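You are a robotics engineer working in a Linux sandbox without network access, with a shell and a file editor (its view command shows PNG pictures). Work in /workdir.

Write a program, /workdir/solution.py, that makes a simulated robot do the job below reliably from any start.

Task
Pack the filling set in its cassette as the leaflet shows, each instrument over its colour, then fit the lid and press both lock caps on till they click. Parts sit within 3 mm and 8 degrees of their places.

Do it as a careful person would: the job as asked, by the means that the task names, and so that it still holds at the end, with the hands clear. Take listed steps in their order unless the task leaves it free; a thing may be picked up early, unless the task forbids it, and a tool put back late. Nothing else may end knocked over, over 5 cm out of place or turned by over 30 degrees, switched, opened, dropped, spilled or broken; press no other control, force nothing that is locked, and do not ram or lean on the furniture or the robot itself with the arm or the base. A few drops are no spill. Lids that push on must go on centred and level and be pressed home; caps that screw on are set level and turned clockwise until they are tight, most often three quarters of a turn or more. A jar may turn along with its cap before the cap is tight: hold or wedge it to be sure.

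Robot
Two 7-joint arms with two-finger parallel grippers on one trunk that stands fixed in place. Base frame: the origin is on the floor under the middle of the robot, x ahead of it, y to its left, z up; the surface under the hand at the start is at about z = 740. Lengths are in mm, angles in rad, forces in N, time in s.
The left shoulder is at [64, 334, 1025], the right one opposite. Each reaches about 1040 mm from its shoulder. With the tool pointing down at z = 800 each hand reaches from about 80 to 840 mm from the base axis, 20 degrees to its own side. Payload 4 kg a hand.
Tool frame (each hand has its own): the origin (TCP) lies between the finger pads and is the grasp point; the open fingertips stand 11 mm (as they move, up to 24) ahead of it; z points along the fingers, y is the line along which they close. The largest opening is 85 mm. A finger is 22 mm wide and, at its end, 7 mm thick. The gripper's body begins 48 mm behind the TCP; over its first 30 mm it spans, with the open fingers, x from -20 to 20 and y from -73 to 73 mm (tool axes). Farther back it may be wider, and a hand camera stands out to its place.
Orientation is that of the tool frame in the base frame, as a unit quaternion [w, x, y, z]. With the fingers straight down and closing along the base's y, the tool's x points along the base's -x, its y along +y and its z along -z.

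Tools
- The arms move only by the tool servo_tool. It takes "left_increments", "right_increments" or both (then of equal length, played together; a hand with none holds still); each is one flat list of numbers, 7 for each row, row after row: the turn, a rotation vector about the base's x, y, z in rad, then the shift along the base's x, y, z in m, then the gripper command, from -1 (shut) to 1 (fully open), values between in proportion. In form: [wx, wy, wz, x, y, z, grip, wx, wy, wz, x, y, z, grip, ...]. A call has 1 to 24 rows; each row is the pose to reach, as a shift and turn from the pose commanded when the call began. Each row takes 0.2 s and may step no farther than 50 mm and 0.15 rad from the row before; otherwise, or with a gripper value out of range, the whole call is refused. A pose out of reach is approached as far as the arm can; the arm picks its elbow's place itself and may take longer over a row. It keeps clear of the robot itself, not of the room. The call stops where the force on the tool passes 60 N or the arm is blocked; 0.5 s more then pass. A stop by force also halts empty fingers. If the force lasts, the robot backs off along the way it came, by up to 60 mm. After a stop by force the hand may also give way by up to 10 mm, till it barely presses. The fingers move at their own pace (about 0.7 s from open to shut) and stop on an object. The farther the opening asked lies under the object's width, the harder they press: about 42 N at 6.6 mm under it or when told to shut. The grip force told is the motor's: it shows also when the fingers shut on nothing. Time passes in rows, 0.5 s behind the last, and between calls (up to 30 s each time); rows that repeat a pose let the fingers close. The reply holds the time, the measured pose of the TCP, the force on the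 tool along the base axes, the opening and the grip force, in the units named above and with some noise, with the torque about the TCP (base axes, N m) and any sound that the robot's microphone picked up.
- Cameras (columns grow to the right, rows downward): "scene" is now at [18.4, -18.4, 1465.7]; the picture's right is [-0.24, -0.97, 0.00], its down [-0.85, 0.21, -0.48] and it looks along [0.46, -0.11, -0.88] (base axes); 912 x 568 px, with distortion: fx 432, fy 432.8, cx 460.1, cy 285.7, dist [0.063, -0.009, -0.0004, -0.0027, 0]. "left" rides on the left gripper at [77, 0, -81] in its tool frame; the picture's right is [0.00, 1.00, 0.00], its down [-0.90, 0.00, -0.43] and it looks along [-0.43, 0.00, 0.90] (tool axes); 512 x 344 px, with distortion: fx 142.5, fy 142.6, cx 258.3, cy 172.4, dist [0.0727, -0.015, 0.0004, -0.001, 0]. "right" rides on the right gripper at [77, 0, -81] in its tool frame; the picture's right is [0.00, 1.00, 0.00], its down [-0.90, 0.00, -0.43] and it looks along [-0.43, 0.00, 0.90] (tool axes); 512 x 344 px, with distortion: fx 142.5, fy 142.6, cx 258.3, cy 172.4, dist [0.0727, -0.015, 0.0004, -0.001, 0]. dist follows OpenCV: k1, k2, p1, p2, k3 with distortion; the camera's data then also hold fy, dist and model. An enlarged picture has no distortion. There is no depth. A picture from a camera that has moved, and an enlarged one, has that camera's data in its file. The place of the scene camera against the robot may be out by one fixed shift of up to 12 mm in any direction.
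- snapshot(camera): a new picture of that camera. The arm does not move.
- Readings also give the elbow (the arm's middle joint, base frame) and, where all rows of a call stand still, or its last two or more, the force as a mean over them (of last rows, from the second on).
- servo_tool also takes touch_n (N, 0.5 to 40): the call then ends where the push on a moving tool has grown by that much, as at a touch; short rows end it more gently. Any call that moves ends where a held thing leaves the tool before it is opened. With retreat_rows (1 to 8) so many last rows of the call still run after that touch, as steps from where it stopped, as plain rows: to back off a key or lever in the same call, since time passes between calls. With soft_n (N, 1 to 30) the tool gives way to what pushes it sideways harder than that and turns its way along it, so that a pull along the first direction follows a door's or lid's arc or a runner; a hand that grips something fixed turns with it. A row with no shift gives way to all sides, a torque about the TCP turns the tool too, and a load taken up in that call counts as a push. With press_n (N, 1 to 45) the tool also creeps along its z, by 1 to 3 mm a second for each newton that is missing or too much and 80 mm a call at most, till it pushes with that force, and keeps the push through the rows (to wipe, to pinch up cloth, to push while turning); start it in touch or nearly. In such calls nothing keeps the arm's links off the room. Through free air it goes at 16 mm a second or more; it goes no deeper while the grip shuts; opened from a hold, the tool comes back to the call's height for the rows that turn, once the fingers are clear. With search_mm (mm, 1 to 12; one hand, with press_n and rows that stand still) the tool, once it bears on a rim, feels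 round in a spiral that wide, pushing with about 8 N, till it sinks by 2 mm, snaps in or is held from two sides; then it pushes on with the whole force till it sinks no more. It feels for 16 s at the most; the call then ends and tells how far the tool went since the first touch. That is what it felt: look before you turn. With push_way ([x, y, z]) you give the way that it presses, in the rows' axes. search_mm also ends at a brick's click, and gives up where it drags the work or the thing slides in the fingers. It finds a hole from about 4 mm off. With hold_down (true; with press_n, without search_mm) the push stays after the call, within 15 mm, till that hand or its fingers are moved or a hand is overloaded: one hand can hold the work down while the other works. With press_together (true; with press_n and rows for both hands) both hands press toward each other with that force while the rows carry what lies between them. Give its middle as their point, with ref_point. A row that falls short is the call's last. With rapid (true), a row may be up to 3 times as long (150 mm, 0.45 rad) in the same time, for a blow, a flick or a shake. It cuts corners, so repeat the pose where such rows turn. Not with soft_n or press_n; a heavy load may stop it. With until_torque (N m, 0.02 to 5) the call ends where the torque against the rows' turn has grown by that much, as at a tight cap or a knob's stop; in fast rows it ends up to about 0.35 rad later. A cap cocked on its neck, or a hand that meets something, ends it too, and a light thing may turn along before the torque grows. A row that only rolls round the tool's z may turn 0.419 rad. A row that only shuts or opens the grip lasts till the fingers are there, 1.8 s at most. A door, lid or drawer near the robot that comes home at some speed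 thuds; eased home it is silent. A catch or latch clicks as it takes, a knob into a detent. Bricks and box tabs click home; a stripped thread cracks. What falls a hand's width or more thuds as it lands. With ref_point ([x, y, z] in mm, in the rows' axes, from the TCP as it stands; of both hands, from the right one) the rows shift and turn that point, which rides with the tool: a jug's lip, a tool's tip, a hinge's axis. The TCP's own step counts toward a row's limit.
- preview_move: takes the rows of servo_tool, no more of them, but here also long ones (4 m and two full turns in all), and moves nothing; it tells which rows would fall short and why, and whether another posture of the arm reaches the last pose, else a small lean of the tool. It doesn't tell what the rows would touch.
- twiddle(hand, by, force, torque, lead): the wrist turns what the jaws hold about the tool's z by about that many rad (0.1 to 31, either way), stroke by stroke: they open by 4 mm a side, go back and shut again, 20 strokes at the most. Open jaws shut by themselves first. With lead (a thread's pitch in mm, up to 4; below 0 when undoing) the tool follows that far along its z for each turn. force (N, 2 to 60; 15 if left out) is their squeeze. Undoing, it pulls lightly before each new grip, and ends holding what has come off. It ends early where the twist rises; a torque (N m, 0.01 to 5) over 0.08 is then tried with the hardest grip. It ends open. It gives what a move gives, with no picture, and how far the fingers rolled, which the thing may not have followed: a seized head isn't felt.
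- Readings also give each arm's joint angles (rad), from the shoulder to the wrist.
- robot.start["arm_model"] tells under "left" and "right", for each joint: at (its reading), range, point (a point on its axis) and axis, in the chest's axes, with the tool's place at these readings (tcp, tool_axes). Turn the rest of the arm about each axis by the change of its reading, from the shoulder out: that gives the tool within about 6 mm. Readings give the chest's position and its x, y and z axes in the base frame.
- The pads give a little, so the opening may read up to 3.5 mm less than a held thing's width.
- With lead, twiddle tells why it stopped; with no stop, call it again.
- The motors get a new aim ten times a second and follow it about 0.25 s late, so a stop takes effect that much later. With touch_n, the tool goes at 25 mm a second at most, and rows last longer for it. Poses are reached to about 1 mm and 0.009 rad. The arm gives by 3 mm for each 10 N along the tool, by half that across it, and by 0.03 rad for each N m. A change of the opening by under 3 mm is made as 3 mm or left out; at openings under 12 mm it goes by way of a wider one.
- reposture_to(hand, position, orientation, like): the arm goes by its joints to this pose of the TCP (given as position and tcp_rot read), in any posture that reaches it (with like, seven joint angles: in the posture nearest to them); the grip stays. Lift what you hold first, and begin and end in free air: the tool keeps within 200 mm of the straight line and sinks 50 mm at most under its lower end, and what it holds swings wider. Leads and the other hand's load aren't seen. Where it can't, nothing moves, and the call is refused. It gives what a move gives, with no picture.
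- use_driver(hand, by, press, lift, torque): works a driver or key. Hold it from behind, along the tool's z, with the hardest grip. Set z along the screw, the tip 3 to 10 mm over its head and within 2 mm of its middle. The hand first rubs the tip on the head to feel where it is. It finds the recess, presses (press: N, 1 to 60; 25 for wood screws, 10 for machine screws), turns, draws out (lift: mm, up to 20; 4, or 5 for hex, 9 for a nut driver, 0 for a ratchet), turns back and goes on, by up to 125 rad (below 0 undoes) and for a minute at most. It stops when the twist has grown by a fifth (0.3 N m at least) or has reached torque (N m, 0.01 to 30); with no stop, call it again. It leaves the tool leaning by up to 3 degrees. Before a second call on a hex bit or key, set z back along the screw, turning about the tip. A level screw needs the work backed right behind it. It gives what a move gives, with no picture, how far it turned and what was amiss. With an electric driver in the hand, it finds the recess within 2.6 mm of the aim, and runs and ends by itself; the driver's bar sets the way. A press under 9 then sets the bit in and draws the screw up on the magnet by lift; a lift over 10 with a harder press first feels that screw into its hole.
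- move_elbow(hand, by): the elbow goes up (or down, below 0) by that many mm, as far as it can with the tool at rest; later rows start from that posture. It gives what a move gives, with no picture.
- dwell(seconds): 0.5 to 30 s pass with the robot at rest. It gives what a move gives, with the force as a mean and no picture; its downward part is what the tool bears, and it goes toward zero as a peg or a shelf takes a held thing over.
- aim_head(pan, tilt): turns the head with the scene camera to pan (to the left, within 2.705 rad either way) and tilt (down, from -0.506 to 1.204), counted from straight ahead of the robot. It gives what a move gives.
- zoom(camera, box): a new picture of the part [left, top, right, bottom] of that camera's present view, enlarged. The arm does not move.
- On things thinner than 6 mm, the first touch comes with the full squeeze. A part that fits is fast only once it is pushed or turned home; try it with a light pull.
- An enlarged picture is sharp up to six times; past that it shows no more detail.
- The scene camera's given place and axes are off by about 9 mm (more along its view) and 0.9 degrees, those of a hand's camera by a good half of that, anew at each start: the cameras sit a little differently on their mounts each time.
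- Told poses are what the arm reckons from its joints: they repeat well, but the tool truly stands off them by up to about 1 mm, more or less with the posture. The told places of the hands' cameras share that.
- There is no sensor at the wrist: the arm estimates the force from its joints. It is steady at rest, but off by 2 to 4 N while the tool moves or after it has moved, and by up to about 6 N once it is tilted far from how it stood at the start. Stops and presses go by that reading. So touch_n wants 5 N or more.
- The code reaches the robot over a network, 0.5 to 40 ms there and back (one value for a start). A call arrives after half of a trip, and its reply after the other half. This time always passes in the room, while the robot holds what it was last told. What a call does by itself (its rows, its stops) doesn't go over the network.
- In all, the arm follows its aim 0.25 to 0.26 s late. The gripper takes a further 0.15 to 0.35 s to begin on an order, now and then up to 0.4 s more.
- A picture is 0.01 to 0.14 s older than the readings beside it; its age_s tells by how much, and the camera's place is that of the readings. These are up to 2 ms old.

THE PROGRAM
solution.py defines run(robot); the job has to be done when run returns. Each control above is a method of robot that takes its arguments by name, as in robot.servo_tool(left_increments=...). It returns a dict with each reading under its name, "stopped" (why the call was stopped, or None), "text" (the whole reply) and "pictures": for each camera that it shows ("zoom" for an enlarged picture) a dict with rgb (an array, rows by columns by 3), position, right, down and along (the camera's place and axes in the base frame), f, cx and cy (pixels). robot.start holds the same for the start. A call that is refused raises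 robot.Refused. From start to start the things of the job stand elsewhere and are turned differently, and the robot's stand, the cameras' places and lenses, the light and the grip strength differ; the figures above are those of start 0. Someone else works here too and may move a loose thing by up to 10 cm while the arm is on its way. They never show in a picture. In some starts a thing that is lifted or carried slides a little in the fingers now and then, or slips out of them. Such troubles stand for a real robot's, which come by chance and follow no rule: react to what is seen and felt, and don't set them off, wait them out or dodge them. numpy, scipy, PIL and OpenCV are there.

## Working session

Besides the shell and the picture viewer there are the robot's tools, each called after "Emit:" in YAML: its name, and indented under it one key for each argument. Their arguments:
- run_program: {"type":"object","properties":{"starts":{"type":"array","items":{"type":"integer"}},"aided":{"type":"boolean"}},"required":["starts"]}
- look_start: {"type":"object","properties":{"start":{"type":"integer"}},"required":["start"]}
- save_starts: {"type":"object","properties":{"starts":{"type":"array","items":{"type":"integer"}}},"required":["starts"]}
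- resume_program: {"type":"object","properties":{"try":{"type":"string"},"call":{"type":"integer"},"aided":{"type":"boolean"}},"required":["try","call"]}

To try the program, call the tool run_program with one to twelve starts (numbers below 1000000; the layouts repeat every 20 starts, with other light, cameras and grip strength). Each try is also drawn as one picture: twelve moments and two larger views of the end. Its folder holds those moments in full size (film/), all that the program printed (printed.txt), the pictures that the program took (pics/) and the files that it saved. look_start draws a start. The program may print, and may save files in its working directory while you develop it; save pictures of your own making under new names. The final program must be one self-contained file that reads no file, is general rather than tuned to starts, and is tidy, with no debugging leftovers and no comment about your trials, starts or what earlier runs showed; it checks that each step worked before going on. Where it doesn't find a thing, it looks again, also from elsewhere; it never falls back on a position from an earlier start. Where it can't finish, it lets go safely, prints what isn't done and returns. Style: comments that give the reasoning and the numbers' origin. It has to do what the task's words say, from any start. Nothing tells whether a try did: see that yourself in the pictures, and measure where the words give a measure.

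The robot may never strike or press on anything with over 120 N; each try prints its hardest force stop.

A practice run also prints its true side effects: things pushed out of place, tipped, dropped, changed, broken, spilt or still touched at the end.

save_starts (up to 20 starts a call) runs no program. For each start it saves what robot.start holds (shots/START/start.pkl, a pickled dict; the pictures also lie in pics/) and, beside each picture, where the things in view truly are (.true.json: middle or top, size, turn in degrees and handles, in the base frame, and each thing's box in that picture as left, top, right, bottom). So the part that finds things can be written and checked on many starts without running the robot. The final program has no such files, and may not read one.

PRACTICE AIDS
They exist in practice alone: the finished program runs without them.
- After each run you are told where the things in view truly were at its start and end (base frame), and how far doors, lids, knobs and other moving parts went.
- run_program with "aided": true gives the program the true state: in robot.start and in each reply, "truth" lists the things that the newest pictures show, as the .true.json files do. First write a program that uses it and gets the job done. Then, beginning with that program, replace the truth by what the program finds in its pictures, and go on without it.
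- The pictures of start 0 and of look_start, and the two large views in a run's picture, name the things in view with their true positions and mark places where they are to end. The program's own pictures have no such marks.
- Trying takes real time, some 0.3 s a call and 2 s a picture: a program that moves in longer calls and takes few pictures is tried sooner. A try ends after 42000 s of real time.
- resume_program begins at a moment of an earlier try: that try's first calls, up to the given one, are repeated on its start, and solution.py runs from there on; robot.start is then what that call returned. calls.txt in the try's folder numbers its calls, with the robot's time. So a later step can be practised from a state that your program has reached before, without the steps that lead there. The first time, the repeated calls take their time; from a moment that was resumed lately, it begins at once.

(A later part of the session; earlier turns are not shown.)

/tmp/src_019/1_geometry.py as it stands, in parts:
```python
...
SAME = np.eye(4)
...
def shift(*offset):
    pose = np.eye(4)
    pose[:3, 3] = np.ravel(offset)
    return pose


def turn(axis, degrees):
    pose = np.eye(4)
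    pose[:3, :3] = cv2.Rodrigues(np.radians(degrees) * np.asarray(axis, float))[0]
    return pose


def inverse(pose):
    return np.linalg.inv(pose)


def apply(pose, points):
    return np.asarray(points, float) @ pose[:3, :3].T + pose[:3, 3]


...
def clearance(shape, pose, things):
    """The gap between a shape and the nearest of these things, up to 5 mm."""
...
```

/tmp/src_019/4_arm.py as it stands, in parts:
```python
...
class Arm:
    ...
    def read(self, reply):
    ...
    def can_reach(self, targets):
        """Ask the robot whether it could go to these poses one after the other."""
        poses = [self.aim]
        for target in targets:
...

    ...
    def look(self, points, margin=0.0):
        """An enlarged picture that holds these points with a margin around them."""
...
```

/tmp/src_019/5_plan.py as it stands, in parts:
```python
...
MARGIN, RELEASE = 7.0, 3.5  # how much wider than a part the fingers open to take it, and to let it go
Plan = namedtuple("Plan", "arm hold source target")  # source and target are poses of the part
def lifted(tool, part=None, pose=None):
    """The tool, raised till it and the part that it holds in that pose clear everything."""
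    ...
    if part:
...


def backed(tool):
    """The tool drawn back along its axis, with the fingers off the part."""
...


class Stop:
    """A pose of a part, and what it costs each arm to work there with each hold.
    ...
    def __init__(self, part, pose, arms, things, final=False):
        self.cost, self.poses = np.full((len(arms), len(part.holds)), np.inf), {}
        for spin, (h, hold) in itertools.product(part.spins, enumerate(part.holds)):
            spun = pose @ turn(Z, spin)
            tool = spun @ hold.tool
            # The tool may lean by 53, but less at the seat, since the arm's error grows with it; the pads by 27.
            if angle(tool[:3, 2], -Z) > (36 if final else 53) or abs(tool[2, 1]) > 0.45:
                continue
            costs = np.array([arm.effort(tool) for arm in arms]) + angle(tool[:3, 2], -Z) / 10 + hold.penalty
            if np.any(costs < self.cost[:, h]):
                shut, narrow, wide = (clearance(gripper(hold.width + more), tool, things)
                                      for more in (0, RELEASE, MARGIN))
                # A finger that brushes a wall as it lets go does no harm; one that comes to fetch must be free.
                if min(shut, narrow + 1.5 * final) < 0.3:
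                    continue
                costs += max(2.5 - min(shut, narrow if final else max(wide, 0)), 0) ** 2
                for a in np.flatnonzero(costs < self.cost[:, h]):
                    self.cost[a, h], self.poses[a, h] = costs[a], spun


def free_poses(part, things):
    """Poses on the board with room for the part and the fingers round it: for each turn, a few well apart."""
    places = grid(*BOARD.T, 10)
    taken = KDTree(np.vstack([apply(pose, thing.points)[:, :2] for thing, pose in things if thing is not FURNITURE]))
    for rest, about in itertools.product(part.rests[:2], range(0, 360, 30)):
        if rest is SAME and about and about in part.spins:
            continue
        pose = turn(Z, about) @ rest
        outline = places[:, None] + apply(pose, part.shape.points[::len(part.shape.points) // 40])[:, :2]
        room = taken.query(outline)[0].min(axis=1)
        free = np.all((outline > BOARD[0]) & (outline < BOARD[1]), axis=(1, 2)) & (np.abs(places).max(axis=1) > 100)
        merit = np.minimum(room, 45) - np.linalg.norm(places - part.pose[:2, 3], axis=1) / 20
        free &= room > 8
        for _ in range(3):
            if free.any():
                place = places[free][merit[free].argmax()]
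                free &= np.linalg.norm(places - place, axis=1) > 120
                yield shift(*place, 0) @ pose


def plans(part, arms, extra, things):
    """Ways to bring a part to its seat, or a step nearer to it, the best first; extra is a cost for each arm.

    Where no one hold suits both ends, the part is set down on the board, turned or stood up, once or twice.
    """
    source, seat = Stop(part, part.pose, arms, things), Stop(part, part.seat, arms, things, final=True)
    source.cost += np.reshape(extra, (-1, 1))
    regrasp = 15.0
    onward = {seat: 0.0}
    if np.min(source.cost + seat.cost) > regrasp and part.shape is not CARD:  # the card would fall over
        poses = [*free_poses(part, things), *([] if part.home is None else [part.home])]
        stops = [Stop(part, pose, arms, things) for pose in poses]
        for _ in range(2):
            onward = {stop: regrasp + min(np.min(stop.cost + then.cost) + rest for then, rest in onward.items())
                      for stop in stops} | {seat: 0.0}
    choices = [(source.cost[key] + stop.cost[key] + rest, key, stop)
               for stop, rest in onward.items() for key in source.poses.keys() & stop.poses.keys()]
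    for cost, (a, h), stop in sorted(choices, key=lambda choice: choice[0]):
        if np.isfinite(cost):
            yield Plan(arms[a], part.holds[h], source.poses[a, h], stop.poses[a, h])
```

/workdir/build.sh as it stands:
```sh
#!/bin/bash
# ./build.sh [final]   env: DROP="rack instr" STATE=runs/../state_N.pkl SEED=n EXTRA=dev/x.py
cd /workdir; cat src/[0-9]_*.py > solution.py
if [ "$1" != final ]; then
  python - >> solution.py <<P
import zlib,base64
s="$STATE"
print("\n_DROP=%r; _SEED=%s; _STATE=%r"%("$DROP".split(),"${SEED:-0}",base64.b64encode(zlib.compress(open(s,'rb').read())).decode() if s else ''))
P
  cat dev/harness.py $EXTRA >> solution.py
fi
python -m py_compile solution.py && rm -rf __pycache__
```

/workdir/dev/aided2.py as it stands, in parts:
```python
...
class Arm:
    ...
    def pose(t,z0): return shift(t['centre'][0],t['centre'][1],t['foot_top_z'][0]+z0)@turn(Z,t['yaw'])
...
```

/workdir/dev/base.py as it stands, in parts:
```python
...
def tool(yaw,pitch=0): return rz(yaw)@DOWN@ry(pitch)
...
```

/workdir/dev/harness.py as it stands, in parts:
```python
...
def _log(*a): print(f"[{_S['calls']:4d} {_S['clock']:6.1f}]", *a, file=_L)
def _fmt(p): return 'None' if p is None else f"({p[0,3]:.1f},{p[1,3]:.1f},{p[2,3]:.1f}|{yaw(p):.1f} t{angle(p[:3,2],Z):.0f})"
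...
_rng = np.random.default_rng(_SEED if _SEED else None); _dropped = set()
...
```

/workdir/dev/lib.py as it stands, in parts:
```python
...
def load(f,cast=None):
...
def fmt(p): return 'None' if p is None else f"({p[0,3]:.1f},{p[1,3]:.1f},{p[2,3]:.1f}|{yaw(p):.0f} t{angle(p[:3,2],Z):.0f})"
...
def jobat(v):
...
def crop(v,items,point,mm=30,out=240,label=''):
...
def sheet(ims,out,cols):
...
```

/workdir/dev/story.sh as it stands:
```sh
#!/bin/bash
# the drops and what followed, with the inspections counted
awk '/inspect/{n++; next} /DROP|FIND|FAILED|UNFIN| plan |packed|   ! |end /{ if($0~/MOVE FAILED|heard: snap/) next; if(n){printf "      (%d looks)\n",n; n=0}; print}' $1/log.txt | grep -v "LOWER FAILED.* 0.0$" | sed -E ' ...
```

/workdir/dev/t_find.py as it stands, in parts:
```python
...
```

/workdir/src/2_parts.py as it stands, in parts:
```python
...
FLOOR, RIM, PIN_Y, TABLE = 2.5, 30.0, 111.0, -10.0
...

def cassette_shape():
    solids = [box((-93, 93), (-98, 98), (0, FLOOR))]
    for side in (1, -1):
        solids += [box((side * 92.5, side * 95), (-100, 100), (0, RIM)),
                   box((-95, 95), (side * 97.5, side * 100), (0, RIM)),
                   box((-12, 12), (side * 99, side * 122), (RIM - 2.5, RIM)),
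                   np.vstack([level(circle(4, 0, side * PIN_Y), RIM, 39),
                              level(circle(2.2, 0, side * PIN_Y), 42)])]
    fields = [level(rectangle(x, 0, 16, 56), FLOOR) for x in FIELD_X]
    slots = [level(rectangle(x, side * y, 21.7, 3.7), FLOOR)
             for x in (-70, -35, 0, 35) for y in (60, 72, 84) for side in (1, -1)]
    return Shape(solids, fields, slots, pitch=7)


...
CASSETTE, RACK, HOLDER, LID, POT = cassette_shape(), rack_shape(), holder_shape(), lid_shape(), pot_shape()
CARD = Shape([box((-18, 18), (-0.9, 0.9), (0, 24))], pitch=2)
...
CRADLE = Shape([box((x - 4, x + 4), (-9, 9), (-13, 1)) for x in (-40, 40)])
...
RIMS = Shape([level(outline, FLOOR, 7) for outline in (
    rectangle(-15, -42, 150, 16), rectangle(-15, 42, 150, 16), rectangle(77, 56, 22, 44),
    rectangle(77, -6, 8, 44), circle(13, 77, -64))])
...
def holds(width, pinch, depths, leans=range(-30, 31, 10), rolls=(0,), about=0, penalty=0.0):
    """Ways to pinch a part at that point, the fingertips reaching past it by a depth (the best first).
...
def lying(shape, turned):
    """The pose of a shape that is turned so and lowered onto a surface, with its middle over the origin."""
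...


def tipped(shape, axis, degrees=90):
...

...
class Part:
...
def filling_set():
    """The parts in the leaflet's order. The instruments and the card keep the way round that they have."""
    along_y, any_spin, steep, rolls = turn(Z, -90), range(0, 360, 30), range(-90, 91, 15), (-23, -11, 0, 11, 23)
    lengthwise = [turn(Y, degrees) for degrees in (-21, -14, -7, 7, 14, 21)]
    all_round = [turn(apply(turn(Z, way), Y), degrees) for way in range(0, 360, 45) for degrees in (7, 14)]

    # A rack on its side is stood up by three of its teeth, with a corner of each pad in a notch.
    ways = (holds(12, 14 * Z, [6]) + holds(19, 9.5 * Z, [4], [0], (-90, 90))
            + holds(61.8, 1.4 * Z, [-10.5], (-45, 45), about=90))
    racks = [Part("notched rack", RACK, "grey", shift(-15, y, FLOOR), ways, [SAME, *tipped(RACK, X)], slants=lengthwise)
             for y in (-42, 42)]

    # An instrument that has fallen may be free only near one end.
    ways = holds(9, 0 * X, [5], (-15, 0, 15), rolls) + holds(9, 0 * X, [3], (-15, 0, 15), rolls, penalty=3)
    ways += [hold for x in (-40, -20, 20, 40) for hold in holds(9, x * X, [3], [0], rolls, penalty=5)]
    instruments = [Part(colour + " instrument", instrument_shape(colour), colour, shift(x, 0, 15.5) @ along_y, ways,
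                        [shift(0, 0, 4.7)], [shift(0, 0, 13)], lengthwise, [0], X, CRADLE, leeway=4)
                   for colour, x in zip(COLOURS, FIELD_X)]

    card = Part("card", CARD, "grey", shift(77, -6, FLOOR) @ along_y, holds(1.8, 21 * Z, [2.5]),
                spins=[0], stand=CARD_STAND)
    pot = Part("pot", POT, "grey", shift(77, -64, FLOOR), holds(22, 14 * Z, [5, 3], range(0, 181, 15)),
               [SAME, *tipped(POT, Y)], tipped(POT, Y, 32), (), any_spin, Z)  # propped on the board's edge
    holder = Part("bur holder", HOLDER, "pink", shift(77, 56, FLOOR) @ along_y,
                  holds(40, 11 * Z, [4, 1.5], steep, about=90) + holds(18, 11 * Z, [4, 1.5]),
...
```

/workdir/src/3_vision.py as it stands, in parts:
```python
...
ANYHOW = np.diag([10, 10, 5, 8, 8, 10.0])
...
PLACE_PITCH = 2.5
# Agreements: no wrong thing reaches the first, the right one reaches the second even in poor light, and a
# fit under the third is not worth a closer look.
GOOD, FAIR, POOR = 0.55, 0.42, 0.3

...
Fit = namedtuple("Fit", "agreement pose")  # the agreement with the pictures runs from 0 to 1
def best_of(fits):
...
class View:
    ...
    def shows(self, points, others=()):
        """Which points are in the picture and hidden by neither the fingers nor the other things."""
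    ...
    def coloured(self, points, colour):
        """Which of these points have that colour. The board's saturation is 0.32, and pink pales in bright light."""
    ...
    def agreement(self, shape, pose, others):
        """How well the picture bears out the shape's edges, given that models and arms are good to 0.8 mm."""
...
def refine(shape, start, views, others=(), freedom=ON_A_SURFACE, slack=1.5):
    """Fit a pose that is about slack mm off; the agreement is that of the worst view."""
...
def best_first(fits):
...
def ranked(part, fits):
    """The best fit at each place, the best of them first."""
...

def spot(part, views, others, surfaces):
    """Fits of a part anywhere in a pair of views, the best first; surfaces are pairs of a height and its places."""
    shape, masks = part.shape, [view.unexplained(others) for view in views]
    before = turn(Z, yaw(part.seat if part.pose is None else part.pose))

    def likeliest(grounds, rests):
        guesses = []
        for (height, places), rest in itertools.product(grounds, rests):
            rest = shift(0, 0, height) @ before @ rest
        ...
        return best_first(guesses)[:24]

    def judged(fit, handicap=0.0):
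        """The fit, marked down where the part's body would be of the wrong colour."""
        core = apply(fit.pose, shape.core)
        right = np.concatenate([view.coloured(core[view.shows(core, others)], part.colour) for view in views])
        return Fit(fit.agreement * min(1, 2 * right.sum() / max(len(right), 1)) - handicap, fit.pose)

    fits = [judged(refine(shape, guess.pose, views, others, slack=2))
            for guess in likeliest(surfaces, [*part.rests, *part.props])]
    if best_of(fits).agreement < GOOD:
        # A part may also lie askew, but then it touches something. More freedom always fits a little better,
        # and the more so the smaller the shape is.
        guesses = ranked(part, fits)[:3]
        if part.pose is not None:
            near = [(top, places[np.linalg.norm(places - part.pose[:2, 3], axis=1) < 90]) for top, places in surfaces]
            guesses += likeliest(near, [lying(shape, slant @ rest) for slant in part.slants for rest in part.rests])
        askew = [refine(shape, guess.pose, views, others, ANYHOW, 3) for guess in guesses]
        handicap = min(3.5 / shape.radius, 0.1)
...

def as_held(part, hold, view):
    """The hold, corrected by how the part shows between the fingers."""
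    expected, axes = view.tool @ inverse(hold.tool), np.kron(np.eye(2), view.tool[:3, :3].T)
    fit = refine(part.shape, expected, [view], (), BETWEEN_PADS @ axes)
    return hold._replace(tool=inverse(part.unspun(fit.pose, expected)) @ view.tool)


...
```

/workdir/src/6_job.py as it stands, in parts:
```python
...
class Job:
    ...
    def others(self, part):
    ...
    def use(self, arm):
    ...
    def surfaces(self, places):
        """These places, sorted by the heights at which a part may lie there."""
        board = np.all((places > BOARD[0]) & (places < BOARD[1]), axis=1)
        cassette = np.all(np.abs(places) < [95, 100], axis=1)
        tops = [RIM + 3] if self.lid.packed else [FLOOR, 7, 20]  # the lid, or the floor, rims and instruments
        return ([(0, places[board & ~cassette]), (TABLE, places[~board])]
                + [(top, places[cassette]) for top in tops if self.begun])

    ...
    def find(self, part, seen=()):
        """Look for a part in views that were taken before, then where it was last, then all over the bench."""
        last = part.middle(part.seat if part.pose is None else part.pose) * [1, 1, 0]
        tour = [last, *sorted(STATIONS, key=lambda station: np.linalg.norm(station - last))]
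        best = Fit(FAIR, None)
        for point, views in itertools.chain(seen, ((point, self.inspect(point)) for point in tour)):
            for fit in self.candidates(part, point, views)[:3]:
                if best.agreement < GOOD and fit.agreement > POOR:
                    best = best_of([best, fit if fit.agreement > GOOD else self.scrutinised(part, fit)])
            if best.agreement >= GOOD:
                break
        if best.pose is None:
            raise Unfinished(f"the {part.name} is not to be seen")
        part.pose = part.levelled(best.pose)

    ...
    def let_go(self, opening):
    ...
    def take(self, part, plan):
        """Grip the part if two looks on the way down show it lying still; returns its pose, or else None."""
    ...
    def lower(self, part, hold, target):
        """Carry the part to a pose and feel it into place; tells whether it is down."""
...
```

```bash
cd /workdir && cat > /tmp/b.py <<'P'
exec(open('/workdir/dev/lib.py').read())
d='runs/021_start121'; n=213
V=[load(f'{d}/{k:03d}_inspect*.pkl') for k in (n-1,n)]; j=jobat(V[0]); p=j.parts[4]
ims=[]
for z in (13,15.5,18,20,23):
    a=refine(p.shape,shift(-27,3,z)@turn(Z,-90),V,j.others(p),slack=2); print(z,f'{a.agreement:.2f}',fmt(a.pose),[round(v.agreement(p.shape,a.pose,j.others(p)),2) for v in V])
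    if z in(15.5,20): ims+=[crop(v,[(p.shape,a.pose)],a.pose[:3,3],80,400) for v in V]
print([v.eye.round() for v in V])
sheet(ims,'/tmp/a.png',2)
P
OMP_NUM_THREADS=1 python /tmp/b.py
```

```text
13 0.62 (-26.5,3.2,13.0|-90 t0) [np.float64(0.67), np.float64(0.62)]
15.5 0.62 (-26.6,3.2,15.5|-90 t0) [np.float64(0.78), np.float64(0.62)]
18 0.62 (-26.7,3.3,18.0|-90 t0) [np.float64(0.78), np.float64(0.62)]
20 0.66 (-26.7,3.5,20.0|-90 t0) [np.float64(0.76), np.float64(0.66)]
23 0.67 (-26.7,1.6,23.0|-90 t0) [np.float64(0.71), np.float64(0.67)]
[array([-57., -47., 277.]), array([  3.,  14., 276.])]
```

View /tmp/a.png

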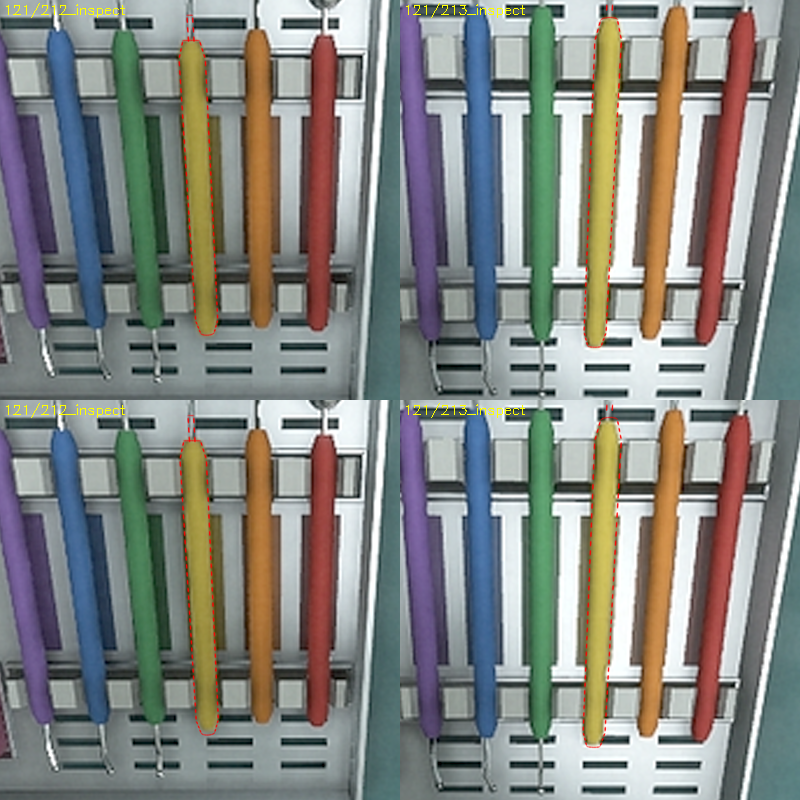

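```bash
cd /workdir && python - <<'P'
f='src/3_vision.py'; s=open(f).read()
s=s.replace('''    fits = [judged(refine(shape, guess.pose, views, others, slack=2))
            for guess in likeliest(surfaces, [*part.rests, *part.props])]
''','''    bare = [(top, places) for top, places in surfaces if top <= FLOOR]
    guesses = best_first(likeliest(surfaces, part.rests) + likeliest(bare, part.props))[:24]
    fits = [judged(refine(shape, guess.pose, views, others, slack=2)) for guess in guesses]
''')
open(f,'w').write(s)
f='src/2_parts.py'; s=open(f).read()
s=s.replace('''    racks = [Part("notched rack", RACK, "grey", shift(-15, y, FLOOR), ways, [SAME, *tipped(RACK, X)], slants=lengthwise)
             for y in (-42, 42)]''','''    racks = [Part("notched rack", RACK, "grey", shift(-15, y, FLOOR), ways, [SAME, *tipped(RACK, X)],
                  slants=[*lengthwise, turn(X, 30), turn(X, -30)]) for y in (-42, 42)]''')
s=s.replace("CRADLE, leeway=4)","CRADLE, leeway=6)")
open(f,'w').write(s)
f='src/5_plan.py'; s=open(f).read()
s=s.replace("the pads by 27.","the pads by 37.").replace("abs(tool[2, 1]) > 0.45","abs(tool[2, 1]) > 0.6")
old=s[s.index("    regrasp = 15.0"):s.index("    choices = ")]
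new='''    # How high a part lies in the cassette is hard to see, so from there it had better go by way of the board.
    regrasp, direct = 15.0, 30.0 * over_cassette(part.pose[:2, 3])
    onward = {seat: 0.0}
    if np.min(source.cost + seat.cost) + direct > regrasp and part.shape is not CARD:  # the card would fall over
        poses = [*free_poses(part, things), *([] if part.home is None else [part.home])]
        stops = [Stop(part, pose, arms, things) for pose in poses]
        for _ in range(2):
            onward = {stop: regrasp + min(np.min(stop.cost + then.cost) + rest for then, rest in onward.items())
                      for stop in stops} | {seat: 0.0}
    onward[seat] = direct
'''
s=s.replace(old,new)
s=s.replace("(np.abs(places).max(axis=1) > 100)","~over_cassette(places)")
open(f,'w').write(s)
f='src/6_job.py'; s=open(f).read()
s=s.replace("cassette = np.all(np.abs(places) < [95, 100], axis=1)","cassette = over_cassette(places)")
open(f,'w').write(s)
f='src/2_parts.py'; s=open(f).read()
s=s.replace('''def cassette_shape():''','''def over_cassette(places):
    return np.all(np.abs(places) < [95, 100], axis=-1)


def cassette_shape():''')
open(f,'w').write(s)
P
OMP_NUM_THREADS=1 python dev/t_find.py runs/021_start121 0 3 5 & (OMP_NUM_THREADS=1 python dev/t_find.py runs/021_start121 5 159;  OMP_NUM_THREADS=1 python dev/t_find.py runs/021_start121 4 212); wait; cat dev/t_plan.py
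```

```text
159 3s ['0.61(-33.9,-44.1,24.7|-90 t0)', '0.24(-33.5,-6.5,7.2|-93 t0)', '0.21(-33.4,-31.3,15.5|-89 t0)'] [([-33.0, -44.0, 29.0], -89.0, 90)]
212 2s ['0.66(-26.7,2.3,24.7|-90 t0)', '0.55(-26.6,-7.5,15.5|-90 t0)', '0.54(-26.7,10.6,15.5|-90 t0)'] [([-28.0, -9.0, 16.0], -90.0, 0)]
3 104s ['0.43(-16.9,33.2,16.2|179 t114)', '0.39(-15.3,-33.7,18.1|-139 t94)', '0.37(10.4,33.0,17.1|177 t113)'] [([-15.0, -43.0, 14.0], -90.0, 32), ([-186.0, 55.0, 9.0], 0.0, 0)]
5 102s ['0.40(-13.5,33.5,14.5|179 t112)', '0.39(-15.0,-33.4,13.0|1 t90)', '0.29(-89.7,-5.4,8.5|90 t90)'] [([-15.0, -43.0, 14.0], -90.0, 32), ([-186.0, 55.0, 9.0], 0.0, 0)]
exec(open('/workdir/dev/lib.py').read())
import json,sys
class R: pass
def scene(s):
    L={}
    for c in ['scene','left','right']:
        for t in json.load(open(f'shots/{s}/pics/000_{c}.true.json'))['things']: L[t['name'],tuple(t['centre'])]=t
    L=list(L.values()); r=R(); r.start=pickle.load(open(f'shots/{s}/start.pkl','rb'))
    C=np.array([t for t in L if 'cassette' in t['name']][0]['centre'])*[1,1,0]+[0,0,750]
    j=newjob(); j.arms=[Arm(r,h) for h in('left','right')]; j.C=C
    for a in j.arms: a.adopt(shift(C))
    for p in j.parts:
        key=p.colour+' handled' if 'instr' in p.name else p.name
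        t=[t for t in L if key in t['name']][0]; L.remove(t); P=np.array(t['centre'])-C
        if 'instr' in p.name: p.pose=shift(P[0],-242,13)@turn(Z,-90)
        elif p.name=='pot' and t['tilt']>10: p.pose=shift(P)@turn(Z,0 if s==14 else 180)@turn(Y,t['tilt'])@shift(0,0,-14 if t['tilt']<80 else -12)
        else: p.pose=p.levelled(shift(P[0],P[1],0)@turn(Z,t['yaw']+(0 if p.name=='card' or 'holder' in p.name else 90)))
        if p.stand: j.fixtures.append((p.stand,p.pose)); p.home=p.pose
    return j
def chain(j,p,quiet=False):
    out=[]; last=None
    for k in range(4):
        things=j.others(p)
        pl=next(plans(p,j.arms,[0,0],things),None)
        if pl is None: out.append(p.name+' NONE'); break
        a,b=pl.source@pl.hold.tool,pl.target@pl.hold.tool; seat=distance(pl.target,p.seat)<.1
        g=[min(clearance(gripper(pl.hold.width+m),T,things),9) for T,m in((a,MARGIN),(b,RELEASE))]
        h=[i for i,x in enumerate(p.holds) if x is pl.hold][0]
        txt=(f" l{angle(a[:3,2],-Z):.0f}/{angle(b[:3,2],-Z):.0f}" if angle(a[:3,2],-Z)+angle(b[:3,2],-Z)>1 else '')+(f" g{g[0]:.1f}/{g[1]:.1f}" if g[0]<2 else '')+(f' p{pl.hold.penalty:.0f}' if pl.hold.penalty else '')+('' if seat else f' w{pl.hold.width}->{fmt(pl.target)}')
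        if txt or not quiet or k: out.append(f"{p.name[:4]}:{pl.arm.side[0]}"+txt)
        p.pose=p.levelled(pl.target)
        if seat: break
    p.pose=p.seat
    return out
if __name__=='__main__':
  for s in (map(int,sys.argv[1:]) if sys.argv[1:] else range(20)):
    j=scene(s); t0=time.time()
    print(s,j.C[:2],'|'.join(x for p in j.parts for x in chain(j,p,True)),f'{time.time()-t0:.0f}s',flush=True)
```

```bash
cd /workdir && cat > /tmp/b.py <<'P'
exec(open('/workdir/dev/lib.py').read())
d='runs/021_start121'; ims=[]
for n in (3,5,7,116):
    V=[load(f'{d}/{k:03d}_*.pkl') for k in (n,n+1)]; j=jobat(V[0]); p=j.parts[0]
    a=refine(p.shape,shift(-15,-38.7,6.3)@turn(X,31),V,j.others(p),ANYHOW,slack=2); print(n,fmt(p.pose),f'{a.agreement:.2f}',fmt(a.pose),[round(v.agreement(p.shape,a.pose,j.others(p)),2) for v in V],clearance(p.shape,a.pose,j.others(p)),[v.eye.round() for v in V])
    if n in(3,116): ims+=[crop(v,[(p.shape,a.pose)],a.pose[:3,3],90,440) for v in V]
sheet(ims,'/tmp/a.png',2)
P
OMP_NUM_THREADS=1 python /tmp/b.py
```

```text
3 (-15.0,-42.2,60.0|0 t0) 0.56 (-15.0,-38.5,6.4|-0 t31) [np.float64(0.56), np.float64(0.56)] -2.2375199114175643 [array([-42.,   9., 283.]), array([ 18., -50., 282.])]
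5 (-15.0,-42.2,60.0|0 t0) 0.57 (-14.9,-38.7,6.5|-0 t31) [np.float64(0.57), np.float64(0.62)] -2.147454894356393 [array([-39.,  11., 262.]), array([ 15., -43., 262.])]
7 (-15.0,-42.2,60.0|0 t0) 0.53 (-15.3,-38.8,7.2|-0 t31) [np.float64(0.53), np.float64(0.57)] -2.2285462266741165 [array([-83., -12., 283.]), array([-24., -72., 282.])]
116 (-14.9,-53.5,13.0|-0 t90) 0.62 (-15.0,-38.7,6.4|0 t31) [np.float64(0.62), np.float64(0.65)] -2.021997094263356 [array([-42., -82., 256.]), array([ 12., -28., 256.])]
```

View /tmp/a.png

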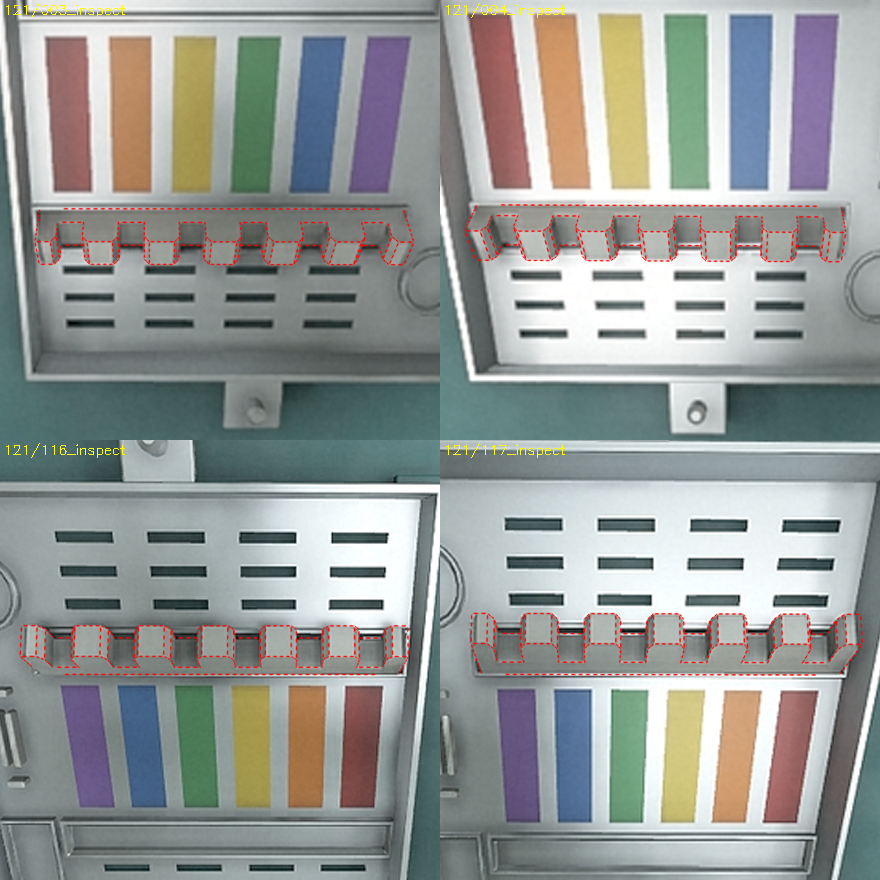

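```bash
cd /workdir && python - <<'P'
f='src/3_vision.py'; s=open(f).read()
old=s[s.index("    def judged(fit, handicap=0.0):"):s.index("def as_held(")]
new='''    def judged(fit, askew):
        """The fit, marked down where the part's body would be of the wrong colour, or couldn't rest like that."""
        core = apply(fit.pose, shape.core)
        right = np.concatenate([view.coloured(core[view.shows(core, others)], part.colour) for view in views])
        agreement = fit.agreement * min(1, 2 * right.sum() / max(len(right), 1))
        if (askew or over_cassette(fit.pose[:2, 3])) and not borne(shape, fit.pose, others):
            agreement -= 0.15
        # More freedom always fits a little better, and the more so the smaller the shape is.
        return Fit(agreement - askew * min(3.5 / shape.radius, 0.1), fit.pose)

    bare = [(top, places) for top, places in surfaces if top <= FLOOR]
    guesses = best_first(likeliest(surfaces, part.rests) + likeliest(bare, part.props))[:24]
    fits = [judged(refine(shape, guess.pose, views, others, slack=2), False) for guess in guesses]
    if best_of(fits).agreement < GOOD:
        guesses = ranked(part, fits)[:3]
        if part.pose is not None:
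            near = [(top, places[np.linalg.norm(places - part.pose[:2, 3], axis=1) < 90]) for top, places in surfaces]
            guesses += likeliest(near, [lying(shape, slant @ rest) for slant in part.slants for rest in part.rests])
        fits += [judged(refine(shape, guess.pose, views, others, ANYHOW, 3), True) for guess in guesses]
    return ranked(part, fits)


'''
s=s.replace(old,new)
s=s.replace('''def spot(part, views''','''def borne(shape, pose, things):
    """Whether a shape rests on one of these things and isn't sunk into any. Rims and cradles are hollow."""
    solid = [(thing, place) for thing, place in things if thing not in (RIMS, CRADLE)]
    return clearance(shape, shift(0, 0, -3) @ pose, things) < 0.5 and clearance(shape, pose, solid) > -2.5


def spot(part, views''')
open(f,'w').write(s)
P
(OMP_NUM_THREADS=1 python dev/t_find.py runs/021_start121 0 3 5; OMP_NUM_THREADS=1 python dev/t_find.py runs/020_start121 0 3) & (for a in "5 159 164" "4 212 217" "3 204" "6 172 174"; do OMP_NUM_THREADS=1 python dev/t_find.py runs/021_start121 $a; done;  OMP_NUM_THREADS=1 python dev/t_find.py runs/020_start121 1 41); wait
```

```text
159 3s ['0.61(-33.9,-44.1,24.7|-90 t0)', '0.13(-33.3,-108.0,4.7|-91 t0)', '0.09(-33.5,-6.5,7.2|-93 t0)'] [([-33.0, -44.0, 29.0], -89.0, 90)]
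164 3s ['0.71(-33.7,-44.4,24.7|-90 t0)', '0.56(-33.7,-31.5,24.7|-90 t0)', '0.23(-33.1,3.5,11.7|-95 t0)'] [([-34.0, -43.0, 29.0], -90.0, 90)]
212 2s ['0.64(-26.5,3.2,15.5|-90 t0)', '0.47(-26.7,21.4,15.5|-90 t0)', '0.45(-26.8,-5.1,24.7|-90 t0)'] [([-28.0, -9.0, 16.0], -90.0, 0)]
217 2s ['0.75(-27.3,3.5,15.5|-90 t0)', '0.58(-27.4,21.2,15.5|-90 t0)', '0.37(-27.2,-8.9,24.7|-90 t0)'] [([-29.0, -9.0, 16.0], -89.0, 0)]
204 2s ['0.76(-50.8,3.1,15.5|-90 t0)', '0.39(-50.7,-11.3,24.7|-91 t0)', '0.16(-51.1,17.5,7.2|-91 t0)'] [([-51.0, -10.0, 16.0], -90.0, 45)]
172 17s ['0.72(22.0,-150.0,25.2|-88 t12)', '0.47(21.4,-134.1,28.0|-89 t16)', '0.36(19.9,-108.1,24.7|-87 t0)'] [([21.0, -151.0, 24.0], -88.0, 134)]
174 16s ['0.73(22.2,-151.0,24.1|-89 t12)', '0.42(21.7,-137.2,26.0|-89 t15)', '0.27(19.8,-105.2,24.7|-87 t0)'] [([21.0, -151.0, 24.0], -88.0, 134)]
41 80s ['0.64(-117.7,53.4,19.6|52 t24)', '0.30(-114.2,44.4,6.0|55 t90)', '0.30(-17.9,36.0,8.5|0 t90)'] [([-15.0, -42.0, 12.0], -90.0, 0), ([-122.0, 53.0, 28.0], -38.0, 24)]
3 95s ['0.52(-15.0,-38.6,6.6|-0 t31)', '0.48(-16.0,36.9,20.5|180 t173)', '0.37(10.4,33.0,17.1|177 t113)'] [([-15.0, -43.0, 14.0], -90.0, 32), ([-186.0, 55.0, 9.0], 0.0, 0)]
5 106s ['0.53(-14.8,-38.6,6.3|-0 t31)', '0.40(-13.5,33.5,14.5|179 t112)', '0.29(-89.7,-5.4,8.5|90 t90)'] [([-15.0, -43.0, 14.0], -90.0, 32), ([-186.0, 55.0, 9.0], 0.0, 0)]
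3 88s ['0.55(-77.0,8.1,25.0|48 t21)', '0.45(-91.3,-10.3,30.8|48 t21)', '0.32(-82.8,-3.4,17.9|53 t10)'] [([-73.0, 8.0, 33.0], -41.0, 20), ([-186.0, 55.0, 9.0], 0.0, 0)]
```

```bash
cd /workdir && python - <<'P'
f='src/6_job.py'; s=open(f).read()
s=s.replace("if best.agreement < GOOD and fit.agreement > POOR:","if best.agreement < GOOD and fit.agreement > best.agreement - DOUBT:")
open(f,'w').write(s)
f='src/3_vision.py'; s=open(f).read()
s=s.replace('''# Agreements: no wrong thing reaches the first, the right one reaches the second even in poor light, and a
# fit under the third is not worth a closer look.
GOOD, FAIR, POOR = 0.55, 0.42, 0.3''','''# Agreements: no wrong thing reaches the first, the right one reaches the second even in poor light, and a
# closer look adds up to the third.
GOOD, FAIR, DOUBT = 0.55, 0.42, 0.12''')
open(f,'w').write(s)
P
cat > dev/x_tip.py <<'P'

_TIP = ('rack', 'holder', 'cap'); _tipped = set(); _pack2 = Job.pack
def _p2(j, part):
    if any(w in part.name for w in _TIP) and id(part) not in _tipped:
        _tipped.add(id(part)); things = j.others(part)
        src = Stop(part, part.pose, j.arms, things)
        stops = [Stop(part, q, j.arms, things) for q in free_poses(part, things) if abs(q[2, 2]) < .1]
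        ch = sorted([(src.cost[k] + s.cost[k] + 4 * _rng.random(), k, i) for i, s in enumerate(stops) for k in src.poses.keys() & s.poses.keys()])
        for c, (a, h), i in ch[:20]:
            pl = Plan(j.arms[a], part.holds[h], src.poses[a, h], stops[i].poses[a, h]); s, t = pl.source @ pl.hold.tool, pl.target @ pl.hold.tool
            if j.use(pl.arm).can_reach([lifted(backed(s)), s, lifted(t, part, pl.target), t, lifted(backed(t))]):
                _log('plan TIP', part.name, pl.arm.side, _fmt(pl.source), _fmt(pl.target), pl.hold.width)
                if j.take(part, pl) is not None:
                    j.lower(part, pl.hold, pl.target); part.pose = j.arm.pose @ inverse(pl.hold.tool); j.let_go(pl.hold.width + RELEASE)
                break
        j.find(part)
    _pack2(j, part)
Job.pack = _p2
P
STATE=runs/019_start121/state_92.pkl DROP="pot lid" SEED=3 EXTRA=dev/x_tip.py ./build.sh
```

```text
(no output)
```

Emit:
resume_program:
  try: "019_start121"
  call: 92
  aided: true

```text
start 121: the program ran to its end; ended at 2221 s after 1651 calls; force stops 0; side effects: none; picture: runs/022_start121/film.png
truly, at the start (base frame, mm): small bur holder middle [320.0, 125.0, 762.0], turned 171.0 degrees; small steel pot middle [243.0, 4.0, 756.0], turned 150.0 degrees; indicator card middle [291.0, -100.0, 762.0], turned -90.0 degrees; notched rack middle [338.0, 20.0, 759.0], turned 0.0 degrees; notched rack middle [288.0, 20.0, 759.0], turned 0.0 degrees; red handled mirror middle [361.0, -291.0, 763.0], turned -90.0 degrees; orange handled probe middle [451.0, -290.0, 763.0], turned -90.0 degrees; yellow handled probe middle [540.0, -289.0, 763.0], turned -90.0 degrees; green handled excavator middle [316.0, -277.0, 763.0], turned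 -90.0 degrees; blue handled plugger middle [496.0, -277.0, 763.0], turned -90.0 degrees; purple handled burnisher middle [406.0, -277.0, 763.0], turned -90.0 degrees; slotted steel lid middle [470.0, 264.0, 760.0], turned -92.0 degrees; lock cap middle [287.0, 264.0, 757.0], turned -105.0 degrees; lock cap middle [281.0, 174.0, 757.0], turned 37.0 degrees; filling set cassette middle [474.0, -35.0, 771.0], turned -90.0 degrees; work board middle [416.0, -35.0, 751.0], turned -90.0 degrees
truly, at the end (base frame, mm): small bur holder middle [529.0, 36.0, 765.0], turned -90.0 degrees; small steel pot middle [327.0, -179.0, 762.0], turned -115.0 degrees; indicator card middle [529.0, -26.0, 765.0], turned -90.0 degrees; notched rack middle [437.0, -62.0, 762.0], turned -90.0 degrees; notched rack middle [427.0, 31.0, 773.0], turned -139.0 degrees; red handled mirror middle [376.0, -48.0, 768.0], turned -86.0 degrees; orange handled probe middle [400.0, -44.0, 771.0], turned -87.0 degrees; yellow handled probe middle [422.0, -44.0, 772.0], turned -82.0 degrees; green handled excavator middle [446.0, -37.0, 778.0], turned -67.0 degrees; blue handled plugger middle [415.0, 58.0, 772.0], turned 176.0 degrees; purple handled burnisher middle [494.0, -7.0, 765.0], turned -87.0 degrees; slotted steel lid middle [451.0, 280.0, 760.0], turned -92.0 degrees; lock cap middle [265.0, 281.0, 757.0], turned -105.0 degrees; lock cap middle [260.0, 191.0, 757.0], turned 37.0 degrees; orange t-shirt middle [725.0, 370.0, 779.0], its own corners (two of the hem, then the upper outer ends) [[644.0, 375.0, 746.0], [720.0, 393.0, 745.0], [741.0, 272.0, 745.0], [664.0, 443.0, 747.0]], the middle of its top edge [817.0, 318.0, 746.0], 17% lying open; linen tub middle [716.0, 360.0, 782.0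], turned -90.0 degrees
Stopped: the lid can't be gripped where it lies
Not done: pot, lid, lock cap, lock cap
```

```bash
cd /workdir && dev/story.sh runs/022_start121 | grep -v preview_move | head -60
```

```text
     (1 looks)
  97  135.2] FIND rack (-136,54,0|90 t0) [([-136, 55, 9], 0, 0), ([-186, 55, 9], 0, 0)]
  98  135.2] plan rack right (-136,54,0|90 t0) (-15,-42,2|-0 t0) w 12 lean 0 0
 122  169.6] packed rack (-14,-41,2|-0 t0)
     (1 looks)
 127  177.4] FIND rack (-186,54,0|-90 t0) [([-15, -41, 12], -90, 0), ([-186, 55, 9], 0, 0)]
 128  177.4] plan rack right (-186,54,0|90 t0) (-15,42,2|-0 t0) w 12 lean 0 0
 187  240.6] packed rack (-15,41,2|-0 t0)
 188  240.6] plan red right (-112,-241,13|-90 t0) (-75,0,15|-90 t0) w 9 lean 23 23
 213  268.8] packed red (-75,-0,15|-90 t0)
 214  268.8] plan orange right (-22,-241,13|-90 t0) (-51,0,15|-90 t0) w 9 lean 0 0
 237  293.9] packed orange (-51,0,15|-90 t0)
 238  293.9] plan yellow right (67,-241,13|-90 t0) (-27,0,15|-90 t0) w 9 lean 0 0
 261  319.1] packed yellow (-27,0,15|-90 t0)
 262  319.1] plan green right (-157,-241,13|-90 t0) (-3,0,15|-90 t0) w 9 lean 11 11
 285  344.4] packed green (-3,0,15|-90 t0)
 286  344.4] plan blue right (22,-241,13|-90 t0) (21,0,15|-90 t0) w 9 lean 11 11
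 309  370.0] packed blue (20,-0,15|-90 t0)
 310  370.0] plan purple right (-67,-241,13|-90 t0) (45,0,15|-90 t0) w 9 lean 11 11
 333  396.5] packed purple (44,-0,15|-90 t0)
 334  396.5] plan card right (-183,-64,0|-90 t0) (77,-6,2|-90 t0) w 1 lean 0 0
 357  421.6] packed card (77,-5,2|-90 t0)
 362  427.2] plan pot left (-223,39,-4|5 t32) (77,-64,2|180 t0) w 22 lean 2 30
 377  447.0] DROP
     (8 looks)
 425  556.5] FIND pot (10,-69,13|-86 t90) [([10, -81, 15], 9, 95)]
 428  583.8] plan pot right (10,-69,13|93 t90) (52,-164,11|-90 t90) w 22 lean 0 0
 434  592.2]    ! servo_tool stopped in row 3 (right hand): the force on the tool changed by as much as was asked; the commanded pose 
 437  595.3] TAKE FAILED pot
     (7 looks)
 474  668.9] FIND pot (90,66,13|179 t90) [([10, -81, 15], 10, 96)]
 475  668.9] plan pot left (90,66,13|-0 t90) (89,137,11|-60 t90) w 22 lean 0 0
 479  696.3] TAKE FAILED pot
     (7 looks)
 518  772.8] FIND pot (19,-70,18|-0 t90) [([10, -81, 15], 10, 96)]
 518  772.8] UNFINISHED the pot can't be gripped where it lies [([10, -81, 15], 10, 96)]
 519  772.8] plan TIP bur holder right (-154,160,0|-9 t0) (-164,153,9|176 t90) 40
 528  812.9] TAKE FAILED bur holder
     (1 looks)
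 537  826.2] FIND bur holder (-154,160,0|-9 t0) [([-154, 160, 12], 171, 0)]
 538  826.2] plan bur holder left (-154,160,0|171 t0) (77,56,2|-90 t0) w 40 lean 0 0
 562  856.3] packed bur holder (77,56,2|-90 t0)
     (3 looks)
 575  867.4] FIND blue (17,-2,24|-85 t12) [([18, -2, 26], -86, 13)]
 578  901.3] plan blue right (17,-2,24|-85 t12) (22,-241,13|-90 t0) w 9 lean 12 0
 603  929.7] plan blue right (23,-240,13|-89 t0) (21,0,15|-90 t0) w 9 lean 0 0
 624  953.0] packed blue (20,0,15|-90 t0)
     (3 looks)
 636  970.8] FIND pot (32,-67,13|-92 t90) [([31, -78, 14], -3, 90)]
 641  998.0] plan pot left (32,-67,13|87 t90) (-150,132,11|-150 t90) w 22 lean 0 0
 668 1032.3] plan pot left (-150,131,11|-150 t90) (-148,-140,0|30 t0) w 22 lean 45 45
 697 1081.9] plan pot left (-147,-139,0|-60 t0) (77,-64,2|-0 t0) w 22 lean 0 0
 709 1101.8]    ! servo_tool stopped in row 5 (left hand): the force on the tool changed by as much as was asked; the commanded pose n
 712 1104.8]    ! servo_tool stopped in row 2 (left hand): the force on the tool changed by as much as was asked; the commanded pose n
 715 1107.9]    ! servo_tool stopped in row 2 (left hand): the force on the tool changed by as much as was asked; the commanded pose n
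 719 1111.6]    ! servo_tool stopped in row 2 (left hand): the force on the tool changed by as much as was asked; the commanded pose n
 723 1115.4]    ! servo_tool stopped in row 2 (left hand): the force on the tool changed by as much as was asked; the commanded pose n
 727 1119.2]    ! servo_tool stopped in row 2 (left hand): the force on the tool changed by as much as was asked; the commanded pose n
 730 1122.0]    ! servo_tool stopped in row 2 (left hand): the force on the tool changed by as much as was asked; the commanded pose n
 733 1125.2]    ! servo_tool stopped in row 3 (left hand): the force on the tool changed by as much as was asked; the commanded pose n
```

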